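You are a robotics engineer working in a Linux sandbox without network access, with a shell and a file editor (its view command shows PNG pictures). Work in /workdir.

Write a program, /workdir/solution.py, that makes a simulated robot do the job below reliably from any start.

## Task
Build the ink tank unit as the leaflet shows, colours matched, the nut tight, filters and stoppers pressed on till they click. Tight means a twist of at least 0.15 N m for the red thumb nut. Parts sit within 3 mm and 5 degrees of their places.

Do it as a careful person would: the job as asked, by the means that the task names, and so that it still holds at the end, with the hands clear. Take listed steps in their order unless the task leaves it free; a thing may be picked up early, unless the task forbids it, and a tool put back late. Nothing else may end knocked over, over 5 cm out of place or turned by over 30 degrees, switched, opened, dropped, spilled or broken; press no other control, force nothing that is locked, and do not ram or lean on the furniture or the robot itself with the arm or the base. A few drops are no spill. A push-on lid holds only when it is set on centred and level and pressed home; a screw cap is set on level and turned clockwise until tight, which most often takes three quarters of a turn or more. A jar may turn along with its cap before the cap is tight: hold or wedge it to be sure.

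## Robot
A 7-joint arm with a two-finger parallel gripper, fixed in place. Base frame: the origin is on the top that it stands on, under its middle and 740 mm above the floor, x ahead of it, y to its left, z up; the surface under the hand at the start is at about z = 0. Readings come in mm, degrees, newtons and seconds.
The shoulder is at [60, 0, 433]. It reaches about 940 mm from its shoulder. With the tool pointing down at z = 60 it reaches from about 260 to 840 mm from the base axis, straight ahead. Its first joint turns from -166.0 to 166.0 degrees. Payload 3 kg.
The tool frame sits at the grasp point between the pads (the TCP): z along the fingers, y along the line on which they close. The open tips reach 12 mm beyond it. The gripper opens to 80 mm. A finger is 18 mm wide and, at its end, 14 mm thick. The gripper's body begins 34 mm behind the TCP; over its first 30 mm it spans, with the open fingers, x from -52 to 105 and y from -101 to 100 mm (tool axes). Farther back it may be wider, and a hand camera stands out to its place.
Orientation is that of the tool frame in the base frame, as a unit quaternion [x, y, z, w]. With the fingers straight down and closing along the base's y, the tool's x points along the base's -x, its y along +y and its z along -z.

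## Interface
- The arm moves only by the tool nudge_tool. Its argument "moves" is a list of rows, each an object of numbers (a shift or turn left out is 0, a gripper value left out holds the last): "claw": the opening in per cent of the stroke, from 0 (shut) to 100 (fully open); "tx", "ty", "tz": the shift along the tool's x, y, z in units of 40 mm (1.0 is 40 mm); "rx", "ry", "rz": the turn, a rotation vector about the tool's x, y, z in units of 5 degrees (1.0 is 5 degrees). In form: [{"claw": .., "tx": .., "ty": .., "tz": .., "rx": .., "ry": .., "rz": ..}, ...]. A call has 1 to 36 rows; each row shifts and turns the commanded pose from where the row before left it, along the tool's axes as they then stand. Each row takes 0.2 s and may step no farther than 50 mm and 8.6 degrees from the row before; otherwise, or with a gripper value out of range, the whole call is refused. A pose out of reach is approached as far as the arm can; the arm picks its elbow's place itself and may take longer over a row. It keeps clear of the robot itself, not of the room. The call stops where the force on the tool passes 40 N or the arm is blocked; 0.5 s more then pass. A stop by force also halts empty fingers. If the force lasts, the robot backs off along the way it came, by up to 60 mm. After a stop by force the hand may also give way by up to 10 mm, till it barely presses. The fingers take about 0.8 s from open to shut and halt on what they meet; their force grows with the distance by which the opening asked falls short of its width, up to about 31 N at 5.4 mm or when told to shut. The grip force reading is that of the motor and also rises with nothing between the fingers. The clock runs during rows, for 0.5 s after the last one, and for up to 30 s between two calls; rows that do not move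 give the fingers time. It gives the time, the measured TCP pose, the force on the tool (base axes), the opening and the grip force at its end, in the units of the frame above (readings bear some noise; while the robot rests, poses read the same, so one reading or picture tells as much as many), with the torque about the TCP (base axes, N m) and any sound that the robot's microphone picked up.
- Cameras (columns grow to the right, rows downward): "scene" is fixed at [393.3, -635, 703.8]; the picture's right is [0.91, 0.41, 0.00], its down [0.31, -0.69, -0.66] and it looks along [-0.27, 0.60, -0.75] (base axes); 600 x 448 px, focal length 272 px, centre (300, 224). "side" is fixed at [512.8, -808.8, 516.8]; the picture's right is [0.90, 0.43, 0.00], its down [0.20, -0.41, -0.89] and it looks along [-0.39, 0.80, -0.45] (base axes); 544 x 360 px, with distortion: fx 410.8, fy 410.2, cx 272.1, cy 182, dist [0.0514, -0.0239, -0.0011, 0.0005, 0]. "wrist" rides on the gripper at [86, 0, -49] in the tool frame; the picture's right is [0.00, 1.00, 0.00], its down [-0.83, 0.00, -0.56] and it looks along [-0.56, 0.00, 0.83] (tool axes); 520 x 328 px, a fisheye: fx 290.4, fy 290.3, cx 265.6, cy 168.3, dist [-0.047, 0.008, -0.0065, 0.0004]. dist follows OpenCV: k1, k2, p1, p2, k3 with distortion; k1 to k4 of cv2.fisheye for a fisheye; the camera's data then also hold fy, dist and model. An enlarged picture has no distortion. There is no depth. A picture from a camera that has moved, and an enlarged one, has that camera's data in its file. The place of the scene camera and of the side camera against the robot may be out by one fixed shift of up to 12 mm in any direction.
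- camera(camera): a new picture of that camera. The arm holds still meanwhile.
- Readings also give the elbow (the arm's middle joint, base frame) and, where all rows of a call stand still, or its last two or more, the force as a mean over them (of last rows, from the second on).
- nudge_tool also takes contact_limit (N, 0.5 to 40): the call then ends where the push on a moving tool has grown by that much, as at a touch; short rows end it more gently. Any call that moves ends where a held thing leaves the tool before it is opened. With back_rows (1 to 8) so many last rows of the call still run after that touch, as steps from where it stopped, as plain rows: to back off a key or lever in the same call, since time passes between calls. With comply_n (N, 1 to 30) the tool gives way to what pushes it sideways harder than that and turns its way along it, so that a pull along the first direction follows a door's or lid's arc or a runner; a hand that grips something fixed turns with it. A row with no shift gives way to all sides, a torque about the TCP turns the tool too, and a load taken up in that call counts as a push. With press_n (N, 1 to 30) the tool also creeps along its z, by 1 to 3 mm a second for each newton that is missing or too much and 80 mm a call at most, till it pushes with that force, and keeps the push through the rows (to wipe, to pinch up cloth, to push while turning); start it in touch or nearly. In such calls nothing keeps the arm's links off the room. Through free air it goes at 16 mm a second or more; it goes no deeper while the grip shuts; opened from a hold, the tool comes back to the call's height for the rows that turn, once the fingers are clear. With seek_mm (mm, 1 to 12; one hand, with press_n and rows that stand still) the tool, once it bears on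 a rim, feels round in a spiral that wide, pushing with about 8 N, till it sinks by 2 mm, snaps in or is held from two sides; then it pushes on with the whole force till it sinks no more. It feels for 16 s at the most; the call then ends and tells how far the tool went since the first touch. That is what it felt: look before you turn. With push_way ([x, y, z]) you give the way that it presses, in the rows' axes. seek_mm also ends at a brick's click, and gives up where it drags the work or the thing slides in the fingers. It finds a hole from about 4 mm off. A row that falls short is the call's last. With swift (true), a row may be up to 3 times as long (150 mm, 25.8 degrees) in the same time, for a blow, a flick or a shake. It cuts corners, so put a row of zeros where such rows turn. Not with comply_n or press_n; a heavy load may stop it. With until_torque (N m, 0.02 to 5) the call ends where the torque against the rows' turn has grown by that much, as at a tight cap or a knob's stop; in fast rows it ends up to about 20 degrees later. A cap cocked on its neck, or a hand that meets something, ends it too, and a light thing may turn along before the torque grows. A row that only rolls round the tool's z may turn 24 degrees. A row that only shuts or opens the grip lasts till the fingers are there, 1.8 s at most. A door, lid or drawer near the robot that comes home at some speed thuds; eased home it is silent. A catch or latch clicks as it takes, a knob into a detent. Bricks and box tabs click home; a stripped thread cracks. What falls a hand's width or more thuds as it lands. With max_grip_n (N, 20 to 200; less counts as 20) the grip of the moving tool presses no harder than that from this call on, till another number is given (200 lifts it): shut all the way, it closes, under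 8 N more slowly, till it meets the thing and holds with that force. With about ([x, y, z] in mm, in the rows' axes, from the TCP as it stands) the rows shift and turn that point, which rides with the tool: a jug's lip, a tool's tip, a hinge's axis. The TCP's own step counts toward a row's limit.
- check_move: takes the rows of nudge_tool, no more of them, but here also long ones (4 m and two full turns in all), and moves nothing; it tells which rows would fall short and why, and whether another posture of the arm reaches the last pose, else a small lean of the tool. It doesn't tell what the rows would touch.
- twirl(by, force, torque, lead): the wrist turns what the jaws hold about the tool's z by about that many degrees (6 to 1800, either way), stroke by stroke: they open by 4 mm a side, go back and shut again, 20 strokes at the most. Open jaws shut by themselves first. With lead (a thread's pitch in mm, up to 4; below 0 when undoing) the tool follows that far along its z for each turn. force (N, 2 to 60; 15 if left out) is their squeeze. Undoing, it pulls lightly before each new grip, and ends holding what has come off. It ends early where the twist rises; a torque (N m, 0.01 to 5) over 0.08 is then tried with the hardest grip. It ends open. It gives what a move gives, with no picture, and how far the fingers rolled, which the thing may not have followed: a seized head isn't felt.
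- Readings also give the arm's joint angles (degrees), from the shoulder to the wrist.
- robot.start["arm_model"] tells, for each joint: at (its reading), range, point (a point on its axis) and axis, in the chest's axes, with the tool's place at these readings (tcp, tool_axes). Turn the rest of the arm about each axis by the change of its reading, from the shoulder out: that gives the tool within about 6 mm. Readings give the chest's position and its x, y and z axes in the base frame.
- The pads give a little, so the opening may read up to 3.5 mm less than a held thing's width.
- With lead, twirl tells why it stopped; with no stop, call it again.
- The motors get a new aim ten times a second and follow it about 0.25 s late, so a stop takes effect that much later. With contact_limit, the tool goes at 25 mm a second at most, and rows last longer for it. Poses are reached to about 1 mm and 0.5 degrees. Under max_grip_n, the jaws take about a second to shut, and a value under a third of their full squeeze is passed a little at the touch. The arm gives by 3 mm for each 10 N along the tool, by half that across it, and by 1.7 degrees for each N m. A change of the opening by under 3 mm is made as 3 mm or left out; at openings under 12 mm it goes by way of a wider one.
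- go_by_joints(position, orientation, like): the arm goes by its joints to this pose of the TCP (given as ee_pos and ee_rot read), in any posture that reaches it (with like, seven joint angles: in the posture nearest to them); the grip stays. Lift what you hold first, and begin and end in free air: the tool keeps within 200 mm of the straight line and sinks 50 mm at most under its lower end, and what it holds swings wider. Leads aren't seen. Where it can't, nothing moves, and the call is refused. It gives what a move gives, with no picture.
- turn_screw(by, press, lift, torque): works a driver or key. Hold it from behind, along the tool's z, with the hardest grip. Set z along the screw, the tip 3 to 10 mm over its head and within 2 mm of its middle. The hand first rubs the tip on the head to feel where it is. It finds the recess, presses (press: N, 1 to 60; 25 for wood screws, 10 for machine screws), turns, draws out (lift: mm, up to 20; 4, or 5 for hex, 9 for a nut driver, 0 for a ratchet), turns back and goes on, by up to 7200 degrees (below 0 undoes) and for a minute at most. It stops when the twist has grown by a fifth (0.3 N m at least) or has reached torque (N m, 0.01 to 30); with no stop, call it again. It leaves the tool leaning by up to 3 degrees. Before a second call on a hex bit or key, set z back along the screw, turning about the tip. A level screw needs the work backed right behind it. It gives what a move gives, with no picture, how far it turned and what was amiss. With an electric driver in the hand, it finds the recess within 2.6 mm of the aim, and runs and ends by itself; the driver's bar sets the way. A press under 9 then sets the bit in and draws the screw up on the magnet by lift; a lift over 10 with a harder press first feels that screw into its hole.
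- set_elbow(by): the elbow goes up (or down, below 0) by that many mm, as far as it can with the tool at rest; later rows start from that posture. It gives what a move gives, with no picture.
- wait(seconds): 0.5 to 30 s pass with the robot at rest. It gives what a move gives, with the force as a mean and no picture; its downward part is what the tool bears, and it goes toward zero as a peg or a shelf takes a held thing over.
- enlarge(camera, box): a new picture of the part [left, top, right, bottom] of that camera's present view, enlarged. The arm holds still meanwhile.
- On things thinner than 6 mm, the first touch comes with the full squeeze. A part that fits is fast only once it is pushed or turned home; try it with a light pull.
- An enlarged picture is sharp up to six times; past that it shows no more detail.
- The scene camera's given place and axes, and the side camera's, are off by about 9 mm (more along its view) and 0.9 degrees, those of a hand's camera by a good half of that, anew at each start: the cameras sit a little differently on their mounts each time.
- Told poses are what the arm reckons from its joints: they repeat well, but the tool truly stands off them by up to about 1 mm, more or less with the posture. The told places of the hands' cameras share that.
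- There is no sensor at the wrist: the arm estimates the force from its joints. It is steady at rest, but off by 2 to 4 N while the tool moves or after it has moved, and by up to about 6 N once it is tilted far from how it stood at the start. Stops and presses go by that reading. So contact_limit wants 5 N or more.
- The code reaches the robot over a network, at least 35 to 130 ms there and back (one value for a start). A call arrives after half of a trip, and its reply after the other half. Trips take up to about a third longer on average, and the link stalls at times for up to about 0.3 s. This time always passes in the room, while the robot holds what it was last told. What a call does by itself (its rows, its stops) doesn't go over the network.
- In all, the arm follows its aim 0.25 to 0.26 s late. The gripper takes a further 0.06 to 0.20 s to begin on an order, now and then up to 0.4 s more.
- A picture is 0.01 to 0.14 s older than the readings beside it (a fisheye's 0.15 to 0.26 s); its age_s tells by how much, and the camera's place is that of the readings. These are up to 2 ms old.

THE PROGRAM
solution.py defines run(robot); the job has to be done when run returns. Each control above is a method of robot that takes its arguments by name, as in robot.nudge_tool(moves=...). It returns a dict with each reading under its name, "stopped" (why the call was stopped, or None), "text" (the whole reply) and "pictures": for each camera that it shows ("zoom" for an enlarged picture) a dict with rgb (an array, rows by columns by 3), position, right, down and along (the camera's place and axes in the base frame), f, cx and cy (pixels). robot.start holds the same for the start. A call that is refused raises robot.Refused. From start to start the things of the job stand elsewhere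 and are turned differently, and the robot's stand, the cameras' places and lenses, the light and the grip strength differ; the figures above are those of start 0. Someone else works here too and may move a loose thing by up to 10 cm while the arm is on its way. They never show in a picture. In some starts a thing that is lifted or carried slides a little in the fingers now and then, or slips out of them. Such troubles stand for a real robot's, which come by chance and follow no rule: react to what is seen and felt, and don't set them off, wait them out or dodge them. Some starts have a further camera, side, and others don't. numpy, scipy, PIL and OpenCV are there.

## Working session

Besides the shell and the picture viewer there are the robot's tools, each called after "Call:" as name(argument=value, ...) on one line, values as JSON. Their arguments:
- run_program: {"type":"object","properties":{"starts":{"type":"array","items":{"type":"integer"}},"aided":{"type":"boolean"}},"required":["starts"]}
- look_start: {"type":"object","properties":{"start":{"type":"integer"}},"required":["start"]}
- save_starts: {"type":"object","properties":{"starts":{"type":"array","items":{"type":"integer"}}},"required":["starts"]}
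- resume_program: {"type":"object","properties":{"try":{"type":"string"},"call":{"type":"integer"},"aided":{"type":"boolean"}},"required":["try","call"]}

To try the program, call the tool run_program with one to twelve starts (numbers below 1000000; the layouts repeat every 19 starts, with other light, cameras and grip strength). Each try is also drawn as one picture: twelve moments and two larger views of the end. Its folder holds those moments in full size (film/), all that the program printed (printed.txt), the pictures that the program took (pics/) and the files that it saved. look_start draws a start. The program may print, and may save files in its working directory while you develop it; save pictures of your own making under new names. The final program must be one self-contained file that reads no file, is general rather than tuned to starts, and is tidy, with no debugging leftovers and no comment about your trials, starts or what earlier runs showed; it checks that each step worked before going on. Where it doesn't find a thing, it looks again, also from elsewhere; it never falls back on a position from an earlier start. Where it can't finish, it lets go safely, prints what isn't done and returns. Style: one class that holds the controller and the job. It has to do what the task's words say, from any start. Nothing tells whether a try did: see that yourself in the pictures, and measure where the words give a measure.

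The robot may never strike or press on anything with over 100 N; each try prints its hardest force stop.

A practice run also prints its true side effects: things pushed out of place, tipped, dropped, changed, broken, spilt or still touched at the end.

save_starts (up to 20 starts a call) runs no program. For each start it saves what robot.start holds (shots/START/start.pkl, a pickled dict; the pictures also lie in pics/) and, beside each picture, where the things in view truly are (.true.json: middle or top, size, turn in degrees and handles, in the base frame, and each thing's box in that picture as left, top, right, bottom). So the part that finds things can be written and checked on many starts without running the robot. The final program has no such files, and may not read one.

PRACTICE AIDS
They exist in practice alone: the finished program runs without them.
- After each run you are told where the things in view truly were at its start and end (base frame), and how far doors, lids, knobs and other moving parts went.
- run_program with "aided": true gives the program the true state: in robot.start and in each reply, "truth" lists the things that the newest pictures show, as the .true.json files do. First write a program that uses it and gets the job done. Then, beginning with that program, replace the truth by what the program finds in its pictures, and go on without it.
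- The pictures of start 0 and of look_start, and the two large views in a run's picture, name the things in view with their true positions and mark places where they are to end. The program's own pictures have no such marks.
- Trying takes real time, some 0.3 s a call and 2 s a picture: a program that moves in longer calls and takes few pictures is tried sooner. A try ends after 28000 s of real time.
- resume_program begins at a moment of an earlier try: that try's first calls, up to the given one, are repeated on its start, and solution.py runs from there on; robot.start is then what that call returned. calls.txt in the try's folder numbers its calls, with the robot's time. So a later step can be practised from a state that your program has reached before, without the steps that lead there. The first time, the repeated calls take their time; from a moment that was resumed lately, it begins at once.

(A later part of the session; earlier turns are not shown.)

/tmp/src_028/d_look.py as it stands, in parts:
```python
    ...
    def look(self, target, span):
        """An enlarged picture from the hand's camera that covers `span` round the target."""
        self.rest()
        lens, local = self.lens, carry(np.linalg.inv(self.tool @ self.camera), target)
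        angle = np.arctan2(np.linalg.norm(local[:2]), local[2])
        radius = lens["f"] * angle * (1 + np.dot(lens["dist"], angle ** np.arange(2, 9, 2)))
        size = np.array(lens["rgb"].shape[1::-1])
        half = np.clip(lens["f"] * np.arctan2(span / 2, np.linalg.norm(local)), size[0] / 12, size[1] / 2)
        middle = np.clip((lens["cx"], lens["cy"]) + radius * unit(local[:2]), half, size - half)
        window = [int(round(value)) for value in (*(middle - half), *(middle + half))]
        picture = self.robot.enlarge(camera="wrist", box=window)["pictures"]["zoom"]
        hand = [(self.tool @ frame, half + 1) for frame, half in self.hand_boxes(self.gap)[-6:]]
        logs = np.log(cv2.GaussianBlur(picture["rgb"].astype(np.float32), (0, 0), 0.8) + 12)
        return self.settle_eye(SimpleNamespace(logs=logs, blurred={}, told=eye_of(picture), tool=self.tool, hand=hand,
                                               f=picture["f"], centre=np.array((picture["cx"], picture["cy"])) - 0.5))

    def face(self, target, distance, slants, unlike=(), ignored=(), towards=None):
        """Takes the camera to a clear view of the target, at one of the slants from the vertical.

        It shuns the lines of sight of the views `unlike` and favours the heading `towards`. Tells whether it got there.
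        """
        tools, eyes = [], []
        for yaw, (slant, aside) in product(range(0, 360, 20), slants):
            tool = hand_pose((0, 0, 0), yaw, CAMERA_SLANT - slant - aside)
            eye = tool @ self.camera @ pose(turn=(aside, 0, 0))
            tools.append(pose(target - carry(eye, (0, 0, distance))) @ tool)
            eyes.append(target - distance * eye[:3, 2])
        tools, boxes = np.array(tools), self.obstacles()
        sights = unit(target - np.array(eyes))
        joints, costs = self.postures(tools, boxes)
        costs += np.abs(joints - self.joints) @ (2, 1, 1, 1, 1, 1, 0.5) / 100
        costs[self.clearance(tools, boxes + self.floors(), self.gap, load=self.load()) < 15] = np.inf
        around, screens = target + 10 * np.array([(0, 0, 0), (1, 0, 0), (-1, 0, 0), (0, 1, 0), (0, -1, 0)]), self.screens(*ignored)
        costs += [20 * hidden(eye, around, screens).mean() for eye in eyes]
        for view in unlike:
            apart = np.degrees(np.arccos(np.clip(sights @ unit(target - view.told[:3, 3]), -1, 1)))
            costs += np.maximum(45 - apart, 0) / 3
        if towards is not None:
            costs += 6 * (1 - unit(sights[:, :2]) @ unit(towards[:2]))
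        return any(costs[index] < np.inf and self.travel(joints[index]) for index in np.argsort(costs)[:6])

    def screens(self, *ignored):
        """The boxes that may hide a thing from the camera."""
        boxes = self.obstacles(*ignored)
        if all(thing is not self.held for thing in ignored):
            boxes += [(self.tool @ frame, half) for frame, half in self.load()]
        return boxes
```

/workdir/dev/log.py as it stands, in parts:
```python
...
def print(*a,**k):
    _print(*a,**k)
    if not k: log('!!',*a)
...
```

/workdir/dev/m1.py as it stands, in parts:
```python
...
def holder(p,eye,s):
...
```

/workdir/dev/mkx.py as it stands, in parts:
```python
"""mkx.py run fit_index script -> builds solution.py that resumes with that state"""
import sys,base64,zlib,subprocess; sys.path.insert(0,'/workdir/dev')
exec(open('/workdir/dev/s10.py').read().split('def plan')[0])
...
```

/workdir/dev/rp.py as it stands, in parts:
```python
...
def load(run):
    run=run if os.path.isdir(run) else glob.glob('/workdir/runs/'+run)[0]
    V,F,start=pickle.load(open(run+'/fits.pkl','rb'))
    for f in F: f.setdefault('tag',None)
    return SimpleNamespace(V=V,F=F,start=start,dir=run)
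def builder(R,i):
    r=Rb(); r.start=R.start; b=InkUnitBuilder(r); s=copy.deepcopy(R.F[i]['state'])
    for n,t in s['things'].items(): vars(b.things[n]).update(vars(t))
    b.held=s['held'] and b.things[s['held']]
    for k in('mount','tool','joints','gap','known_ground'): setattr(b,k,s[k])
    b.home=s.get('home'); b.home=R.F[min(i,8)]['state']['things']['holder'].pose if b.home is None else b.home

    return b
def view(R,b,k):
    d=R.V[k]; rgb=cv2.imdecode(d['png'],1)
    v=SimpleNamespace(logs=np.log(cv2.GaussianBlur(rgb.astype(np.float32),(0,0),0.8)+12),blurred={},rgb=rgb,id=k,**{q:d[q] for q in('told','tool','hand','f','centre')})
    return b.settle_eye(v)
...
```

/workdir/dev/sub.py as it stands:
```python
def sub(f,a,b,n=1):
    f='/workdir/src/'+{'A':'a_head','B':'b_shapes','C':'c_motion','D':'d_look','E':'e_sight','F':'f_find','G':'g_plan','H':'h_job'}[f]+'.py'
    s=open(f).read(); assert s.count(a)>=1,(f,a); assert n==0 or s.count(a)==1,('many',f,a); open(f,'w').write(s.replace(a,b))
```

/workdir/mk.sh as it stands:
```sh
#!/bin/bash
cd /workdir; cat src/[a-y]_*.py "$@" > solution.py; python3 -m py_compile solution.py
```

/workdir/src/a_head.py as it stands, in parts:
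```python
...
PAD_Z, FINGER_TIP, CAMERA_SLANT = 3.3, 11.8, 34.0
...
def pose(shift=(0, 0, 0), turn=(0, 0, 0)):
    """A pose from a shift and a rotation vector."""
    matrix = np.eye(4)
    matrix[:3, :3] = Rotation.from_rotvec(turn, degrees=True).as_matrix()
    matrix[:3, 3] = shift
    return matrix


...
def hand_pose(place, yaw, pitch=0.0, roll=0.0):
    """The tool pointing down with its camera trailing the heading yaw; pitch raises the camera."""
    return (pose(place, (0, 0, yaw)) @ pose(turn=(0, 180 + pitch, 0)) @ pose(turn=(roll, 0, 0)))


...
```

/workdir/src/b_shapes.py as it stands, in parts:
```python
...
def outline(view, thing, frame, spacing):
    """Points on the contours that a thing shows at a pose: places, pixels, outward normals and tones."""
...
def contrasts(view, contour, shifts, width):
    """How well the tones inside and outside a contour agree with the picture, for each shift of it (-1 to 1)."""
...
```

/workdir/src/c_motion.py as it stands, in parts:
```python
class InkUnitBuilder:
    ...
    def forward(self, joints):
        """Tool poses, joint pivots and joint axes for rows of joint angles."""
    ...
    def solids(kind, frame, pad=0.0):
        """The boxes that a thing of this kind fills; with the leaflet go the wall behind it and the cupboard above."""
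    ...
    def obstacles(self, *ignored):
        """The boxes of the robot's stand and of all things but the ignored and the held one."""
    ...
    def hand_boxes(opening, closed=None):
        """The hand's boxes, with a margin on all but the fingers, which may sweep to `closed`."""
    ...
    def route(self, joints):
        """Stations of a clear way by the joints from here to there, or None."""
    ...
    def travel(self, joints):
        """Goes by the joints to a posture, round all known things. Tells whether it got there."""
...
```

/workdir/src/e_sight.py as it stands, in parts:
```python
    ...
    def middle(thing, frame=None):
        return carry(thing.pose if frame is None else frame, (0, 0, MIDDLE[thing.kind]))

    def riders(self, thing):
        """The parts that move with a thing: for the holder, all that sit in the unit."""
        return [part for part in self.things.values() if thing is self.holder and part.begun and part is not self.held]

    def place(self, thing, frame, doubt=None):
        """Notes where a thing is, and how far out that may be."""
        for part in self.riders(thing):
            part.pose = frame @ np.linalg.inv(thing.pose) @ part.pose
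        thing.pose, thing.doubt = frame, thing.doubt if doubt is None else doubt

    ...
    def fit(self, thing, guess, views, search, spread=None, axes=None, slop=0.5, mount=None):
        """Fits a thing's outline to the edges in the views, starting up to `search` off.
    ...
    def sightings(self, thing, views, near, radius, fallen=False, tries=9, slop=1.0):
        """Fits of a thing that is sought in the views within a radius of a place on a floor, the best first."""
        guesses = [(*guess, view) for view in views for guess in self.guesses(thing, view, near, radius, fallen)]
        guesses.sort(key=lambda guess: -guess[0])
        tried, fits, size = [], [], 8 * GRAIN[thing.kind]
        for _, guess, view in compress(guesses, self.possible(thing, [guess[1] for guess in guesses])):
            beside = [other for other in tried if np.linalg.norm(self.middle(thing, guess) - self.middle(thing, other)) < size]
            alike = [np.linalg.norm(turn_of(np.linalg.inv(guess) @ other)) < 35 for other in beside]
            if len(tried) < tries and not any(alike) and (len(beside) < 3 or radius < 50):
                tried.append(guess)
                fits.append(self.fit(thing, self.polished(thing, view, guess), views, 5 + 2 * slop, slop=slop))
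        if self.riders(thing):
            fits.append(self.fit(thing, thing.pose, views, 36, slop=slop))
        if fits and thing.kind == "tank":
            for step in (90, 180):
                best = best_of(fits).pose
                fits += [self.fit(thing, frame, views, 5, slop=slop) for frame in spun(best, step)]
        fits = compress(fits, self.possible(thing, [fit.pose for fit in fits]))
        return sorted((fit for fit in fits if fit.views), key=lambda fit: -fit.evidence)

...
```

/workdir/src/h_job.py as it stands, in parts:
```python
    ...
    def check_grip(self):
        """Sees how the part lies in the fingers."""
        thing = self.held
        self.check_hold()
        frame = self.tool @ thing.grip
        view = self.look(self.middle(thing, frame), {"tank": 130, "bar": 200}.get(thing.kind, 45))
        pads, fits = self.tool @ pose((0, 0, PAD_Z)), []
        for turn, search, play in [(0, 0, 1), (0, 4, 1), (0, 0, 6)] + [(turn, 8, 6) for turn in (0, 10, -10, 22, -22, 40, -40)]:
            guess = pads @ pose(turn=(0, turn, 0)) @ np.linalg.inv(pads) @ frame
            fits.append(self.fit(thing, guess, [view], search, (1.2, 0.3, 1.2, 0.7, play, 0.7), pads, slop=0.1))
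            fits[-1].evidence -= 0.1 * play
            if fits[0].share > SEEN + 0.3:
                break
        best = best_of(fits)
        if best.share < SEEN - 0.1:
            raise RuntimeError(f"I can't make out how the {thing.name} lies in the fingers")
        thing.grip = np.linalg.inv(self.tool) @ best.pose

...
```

View /tmp/a.png

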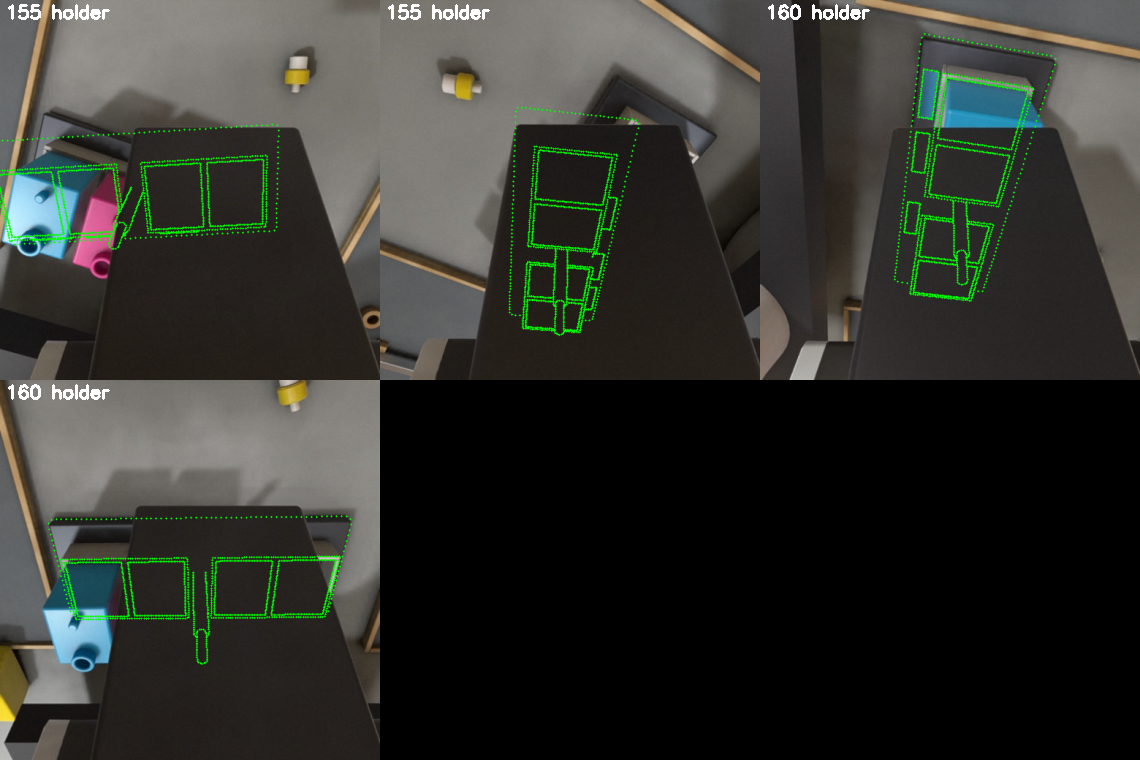

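```bash
cd /workdir; cat > /tmp/p.py <<'E'
import sys; sys.path.insert(0,'/workdir/dev')
from sub import sub
s=open('/workdir/src/d_look.py').read()
s=s[:s.index('\n    def screens(')]
open('/workdir/src/d_look.py','w').write(s)
sub('D','for frame, half in self.hand_boxes(self.gap)[-6:]]','for frame, half in self.hand_boxes(self.gap)[-6:] + self.load()]')
sub('D','''        It shuns the lines''','''        Each slant comes with how far above the picture's middle the target is to lie; a held part hides the middle.
        It shuns the lines''')
sub('D','''            tool = hand_pose((0, 0, 0), yaw, CAMERA_SLANT - slant - aside)''','''            aside = 20 if self.held else aside
            tool = hand_pose((0, 0, 0), yaw, CAMERA_SLANT - slant - aside)''')
for f in 'DEGH': sub(f,'self.screens(','self.obstacles(',0)
sub('G','self.obstacles(self.held), self.load()','self.obstacles(), self.load()')
sub('H','''        pads, fits = self.tool @ pose((0, 0, PAD_Z)), []
''','''        pads, fits, view.hand = self.tool @ pose((0, 0, PAD_Z)), [], view.hand[:6]
''')
sub('E','fits.append(self.fit(thing, thing.pose, views, 36, slop=slop))','fits.append(self.fit(thing, thing.pose, views, 8, slop=slop))')
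E
python3 /tmp/p.py; ./mk.sh dev/log.py; grep -n "screens" src/*.py; cat > /tmp/d11.py <<'E'
import sys,time; sys.path.insert(0,'/workdir/dev')
from rp import *
R=load('028_start6')
ids=[i for i,f in enumerate(R.F) if f['tag']=='sight_unit' and f['name']=='holder' and not f['state']['held']]
print(ids)
for i in ids[::2]:
    b=builder(R,i); V=[view(R,b,k) for k in R.F[i]['views']]; H=b.holder.pose.copy(); out=[]
    for d in ((25,0,0),(0,-30,0),(-15,20,0)):
        b.place(b.holder,pose(d)@H@pose(turn=(0,0,3))); F=b.sightings(b.holder,V,b.holder.pose[:3,3]*(1,1,0),60,fallen=True,slop=0.6); out.append((float(round(F[0].share,2)),F[0].pose[:3,3]-H[:3,3]))
    print(i,len(b.riders(b.holder)),out)
E
python3 /tmp/d11.py
```

```text
src/d_look.py:38:        around, screens = target + 10 * np.array([(0, 0, 0), (1, 0, 0), (-1, 0, 0), (0, 1, 0), (0, -1, 0)]), self.obstacles(*ignored)
src/d_look.py:39:        costs += [20 * hidden(eye, around, screens).mean() for eye in eyes]
src/e_sight.py:28:        for thing, offset, screens in members:
src/e_sight.py:32:            seen[seen] = ~hidden(view.eye[:3, 3], contour.places[seen], screens + view.hand)
src/e_sight.py:120:        grain, screens, found = GRAIN[thing.kind], self.obstacles(thing, *self.riders(thing)) + view.hand, []
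src/e_sight.py:142:        likely[likely] = ~hidden(eye, spots[likely], screens)
[39, 40, 69, 70, 89, 90, 117, 118, 136, 137, 155, 156]
39 1 [(0.68, array([-0. , -0.9, -0.2])), (0.72, array([-0. , -0.3, -0.3])), (0.72, array([-0.1, -0.3, -0.3]))]
69 2 [(0.24, array([ 0.3, 65.8, -0.1])), (0.52, array([ 0.2, -7.8, -0.1])), (0.44, array([-0.1, 12. ,  0.1]))]
89 3 [(0.83, array([ 0.9, -0.5, -0.3])), (0.29, array([  0.8, -50.7,   0. ])), (0.83, array([ 0.9, -0.5, -0.3]))]
117 4 [(0.12, array([-18.2,  -9. ,  -0.1])), (0.76, array([ 0.1, -0.4, -0.6])), (0.78, array([ 0.2, -0.4, -0.6]))]
136 5 [(0.15, array([-17.6,  29.7,   0.3])), (0.19, array([-17. , -79.4,   0.1])), (0.14, array([-17.6,  33. ,   0.2]))]
155 6 [(0.27, array([2.2, 5.1, 2.4])), (0.29, array([2.1, 6.4, 2.3])), (0.24, array([  0.6, -24.8,   1.4]))]
```

```bash
cd /workdir; cat > /tmp/p.py <<'E'
import sys; sys.path.insert(0,'/workdir/dev')
from sub import sub
sub('E','''        group = [(thing, np.eye(4))] + [(part, np.linalg.inv(thing.pose) @ part.pose) for part in self.riders(thing)]
        around = self.obstacles(thing, *self.riders(thing))
        members = [(part, offset, around + [block for other, place in group if other is not part
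                                            for block in self.solids(other.kind, guess @ place, other.doubt)])
                   for part, offset in group if part is thing or part.seated]
''','''        members = self.members(thing, guess, self.obstacles(thing, *self.riders(thing)))
''')
sub('E','''    @staticmethod
    def seen_outline(''','''    def members(self, thing, frame, screens):
        """A thing at a pose and the parts that sit fast on it, each with its offset and the boxes that may hide it."""
        group = [(thing, np.eye(4))] + [(part, np.linalg.inv(thing.pose) @ part.pose) for part in self.riders(thing)]
        blocks = {part.name: self.solids(part.kind, frame @ offset, 0.4) for part, offset in group if len(group) > 1}
        return [(part, offset, screens + [block for name in blocks if name != part.name for block in blocks[name]])
                for part, offset in group if part is thing or part.seated]

    def contour(self, view, thing, frame, spacing):
        """A thing's whole outline, with that of the parts on it."""
        if self.riders(thing):
            return self.seen_outline(view, self.members(thing, frame, []), frame, spacing)
        return outline(view, thing, frame, spacing)

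    @staticmethod
    def seen_outline(''')
sub('E','contour = outline(view, thing, frame, 2 * grain)','contour = self.contour(view, thing, frame, 2 * grain)')
sub('E','contrasts(view, outline(view, thing, frame, grain), shifts','contrasts(view, self.contour(view, thing, frame, grain), shifts')
E
python3 /tmp/p.py; ./mk.sh dev/log.py; time python3 /tmp/d11.py
```

```text
[39, 40, 69, 70, 89, 90, 117, 118, 136, 137, 155, 156]
39 1 [(0.6, array([-0. , -1.4, -0.5])), (0.69, array([-0. , -0.3, -0.3])), (0.74, array([ 0. , -0.3, -0.3]))]
69 2 [(0.31, array([-0.3, 43.2, -0. ])), (0.49, array([ 0.2, -7.8, -0.1])), (0.42, array([-0., 12.,  0.]))]
89 3 [(0.82, array([ 0.9, -0.4, -0.2])), (0.84, array([ 0.8, -0.4, -0.2])), (0.29, array([  0.8, -19.6,  -0.2]))]
117 4 [(0.76, array([ 0.2, -0.2, -0.6])), (0.75, array([ 0.3, -0.4, -0.6])), (0.79, array([ 0.2, -0.3, -0.6]))]
136 5 [(0.17, array([-17.7,  48.9,   0.4])), (0.17, array([-17.1, -60.2,   0.7])), (0.2, array([-33. ,  -0.1,   0.6]))]
155 6 [(0.51, array([-0.4, -1.5,  0.5])), (0.37, array([0.3, 0. , 1.1])), (0.54, array([-0.3, -1.3,  0.2]))]
real	1m0.520s
user	1m2.423s
sys	0m0.120s
```

```bash
cd /workdir; cat > /tmp/p.py <<'E'
import sys; sys.path.insert(0,'/workdir/dev')
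from sub import sub
sub('E','frame @ offset, 0.4) for','frame @ offset, min(part.doubt, 2)) for')
E
python3 /tmp/p.py; python3 dev/mkx.py 028_start2 62; python3 dev/s10.py | cut -c1-200
```

```text
024_start0 231 magenta stopper [  40.9 -246.6    8.3] cost 5.8 pitch 0 set 1 cost 6.5 goal [ 341.8 -313.4   14.3] axis [0.94, -0.34, 0.0] tool z 0 4.0s
024_start0 236 magenta stopper [ 343.3 -194.5   14.3] cost 6.4 pitch 44 set 0 cost 13.1 goal [ 342.5 -314.6   18.1] axis [-0.13, 0.22, 0.97] tool z 31 2.9s
024_start0 255 yellow stopper [ 101.9 -172.1    8.3] cost 8.9 pitch 48 set 1 cost 6.6 goal [ 344.3 -193.3   14.3] axis [0.94, -0.34, 0.0] tool z 0 2.9s
024_start0 260 yellow stopper [ 102.3 -233.6    8.3] cost 6.1 pitch 28 set 1 cost 8.1 goal [ 344.3 -193.3   14.3] axis [0.77, 0.64, 0.0] tool z 28 3.1s
024_start0 290 yellow stopper [ 103.9 -232.8    8.3] cost 5.7 pitch 0 set 1 cost 6.1 goal [ 347.4 -312.2   14.3] axis [0.94, -0.34, 0.0] tool z 0 3.7s
024_start2 234 yellow stopper [ 227.6 -324.4   14.3] cost 10.5 pitch 26 set 0 cost 13.0 goal [ 350.  -270.6   18.1] axis [-0.2, 0.17, 0.97] tool z 49 2.2s
024_start2 239 yellow stopper [ 348.8 -269.9   14.3] cost 5.3 pitch 48 set 0 cost 15.3 goal [302.  410.6  18. ] axis [-0.1, -0.18, 0.98] tool z 30 2.9s
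024_start2 262 black stopper [ 173.  -170.9   14.3] cost 10.0 pitch 44 set 1 cost 7.3 goal [ 346.4 -270.5   14.3] axis [-0.77, -0.64, 0.0] tool z 44 2.9s
024_start3 200 black filter [ 306.1 -270.1   14.8] cost 15.4 pitch 17 set 1 cost 5.9 goal [ 345.  -170.    14.8] axis [0.94, -0.34, 0.0] tool z 0 2.0s
024_start3 224 cyan stopper [ 182.7 -310.     8.3] cost 7.0 pitch nan set 1 cost 6.7 goal [ 346.  -169.6   14.3] axis [1.0, 0.0, 0.0] tool z nan 2.7s
024_start3 249 magenta stopper [ 180.3 -249.4   14.3] cost 9.4 pitch 14 set 1 cost 6.3 goal [ 348.1 -170.5   14.3] axis [0.94, -0.34, 0.0] tool z nan 3.0s
024_start3 253 magenta stopper [ 180.3 -249.4   14.3] cost 9.4 pitch 14 set 1 cost 6.3 goal [ 348.1 -170.5   14.3] axis [0.94, -0.34, 0.0] tool z 0 3.1s
024_start3 263 yellow stopper [347.8 -90.2  14.3] cost 5.9 pitch 48 set 0 cost 11.9 goal [ 389.3 -210.7   18. ] axis [-0.2, 0.07, 0.98] tool z 30 3.0s
024_start5 161 magenta filter [309.6 -32.1  14.8] cost 12.2 pitch 39 direct set cost 2.8 0.3s
024_start5 224 magenta stopper [172.5 -97.6   8.3] cost 22.2 pitch 42 set 1 cost 6.9 goal [366.  -55.1  14.3] axis [1.0, -0.0, 0.0] tool z nan 4.9s
024_start5 227 magenta stopper [172.7 -97.4   8.3] cost 22.1 pitch 42 set 1 cost 6.9 goal [366.  -55.1  14.3] axis [1.0, 0.0, 0.0] tool z nan 4.9s
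024_start5 230 yellow stopper [217.7 -13.1  14.3] cost 14.5 pitch 48 set 1 cost 6.2 goal [422.5   1.6  14.3] axis [0.77, -0.64, 0.0] tool z nan 3.0s
/workdir/dev/s10.py:18: RuntimeWarning: invalid value encountered in arccos
  g=L.tool@k.grip; s='set %d cost %.1f goal %s axis %s tool z %.0f'%(n,L.cost,b.middle(t,g),g[:3,2].round(2).tolist(),np.degrees(np.arccos(-L.tool[2,2])))
/workdir/dev/s10.py:20: RuntimeWarning: invalid value encountered in arccos
  print(t.name,b.middle(t),'cost %.1f pitch %.0f'%(k.cost,np.degrees(np.arccos(-k.tool[2,2]))),s,'%.1fs'%(time.time()-t0))
```

Call:
resume_program(try="028_start2", call=124, aided=true)

```text
start 2: the program ran to its end; ended at 1084 s after 471 calls; force stops 0; side effects: none; picture: runs/034_start2/film.png
truly, at the start (base frame, mm): ink tank holder middle [266.0, 50.0, 53.0], turned -90.0 degrees; cyan ink tank middle [269.0, 240.0, 48.0], turned -90.0 degrees; magenta ink tank middle [405.0, 140.0, 42.0], turned 98.0 degrees; yellow ink tank middle [195.0, 240.0, 48.0], turned -90.0 degrees; black ink tank middle [416.0, 239.0, 48.0], turned -43.0 degrees; clamp bar middle [286.0, 360.0, 19.0], turned 0.0 degrees; cyan stopper middle [214.0, -397.0, 8.0], turned -165.0 degrees; cyan air filter middle [364.0, -244.0, 15.0], turned -136.0 degrees; magenta stopper middle [21.0, -161.0, 8.0], turned 16.0 degrees; magenta air filter middle [285.0, -231.0, 15.0], turned 62.0 degrees; yellow stopper middle [229.0, -326.0, 14.0], turned -11.0 degrees; yellow air filter middle [361.0, 17.0, 9.0], turned 10.0 degrees; black stopper middle [174.0, -173.0, 14.0], turned -16.0 degrees; black air filter middle [419.0, -232.0, 15.0], turned 64.0 degrees; red thumb nut middle [363.0, -299.0, 14.0],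 turned 19.0 degrees; ink fittings tray middle [303.0, -235.0, 8.0], turned -89.0 degrees
truly, at the end (base frame, mm): ink tank holder middle [169.0, 42.0, 53.0], turned -93.0 degrees; cyan ink tank middle [303.0, 268.0, 48.0], turned -100.0 degrees; magenta ink tank middle [405.0, 140.0, 42.0], turned 98.0 degrees; yellow ink tank middle [195.0, 240.0, 48.0], turned -90.0 degrees; black ink tank middle [416.0, 239.0, 48.0], turned -43.0 degrees; clamp bar middle [286.0, 360.0, 19.0], turned 0.0 degrees; cyan stopper middle [214.0, -397.0, 8.0], turned -165.0 degrees; cyan air filter middle [364.0, -244.0, 15.0], turned -136.0 degrees; magenta stopper middle [21.0, -161.0, 8.0], turned 16.0 degrees; magenta air filter middle [285.0, -231.0, 15.0], turned 62.0 degrees; yellow stopper middle [229.0, -326.0, 14.0], turned -11.0 degrees; yellow air filter middle [361.0, 17.0, 9.0], turned 10.0 degrees; black stopper middle [174.0, -173.0, 14.0], turned -16.0 degrees; black air filter middle [419.0, -232.0, 15.0], turned 64.0 degrees; red thumb nut middle [363.0, -299.0, 14.0], turned 19.0 degrees; ink tank tray middle [306.0, 340.0, 7.0], turned -90.0 degrees
Trouble with the cyan tank: I don't find the holder.
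Trouble with the cyan tank: I don't find the holder.
Trouble with the cyan tank: I don't find the holder.
Trouble with the cyan tank: I don't find the holder.
Trouble with the cyan tank: I don't find the holder.
Trouble with the cyan tank: I don't find the holder.
Not done: cyan tank, magenta tank, yellow tank, black tank, thumb nut, cyan filter, magenta filter, yellow filter, black filter, cyan stopper, magenta stopper, yellow stopper, black stopper, clamp bar.
```

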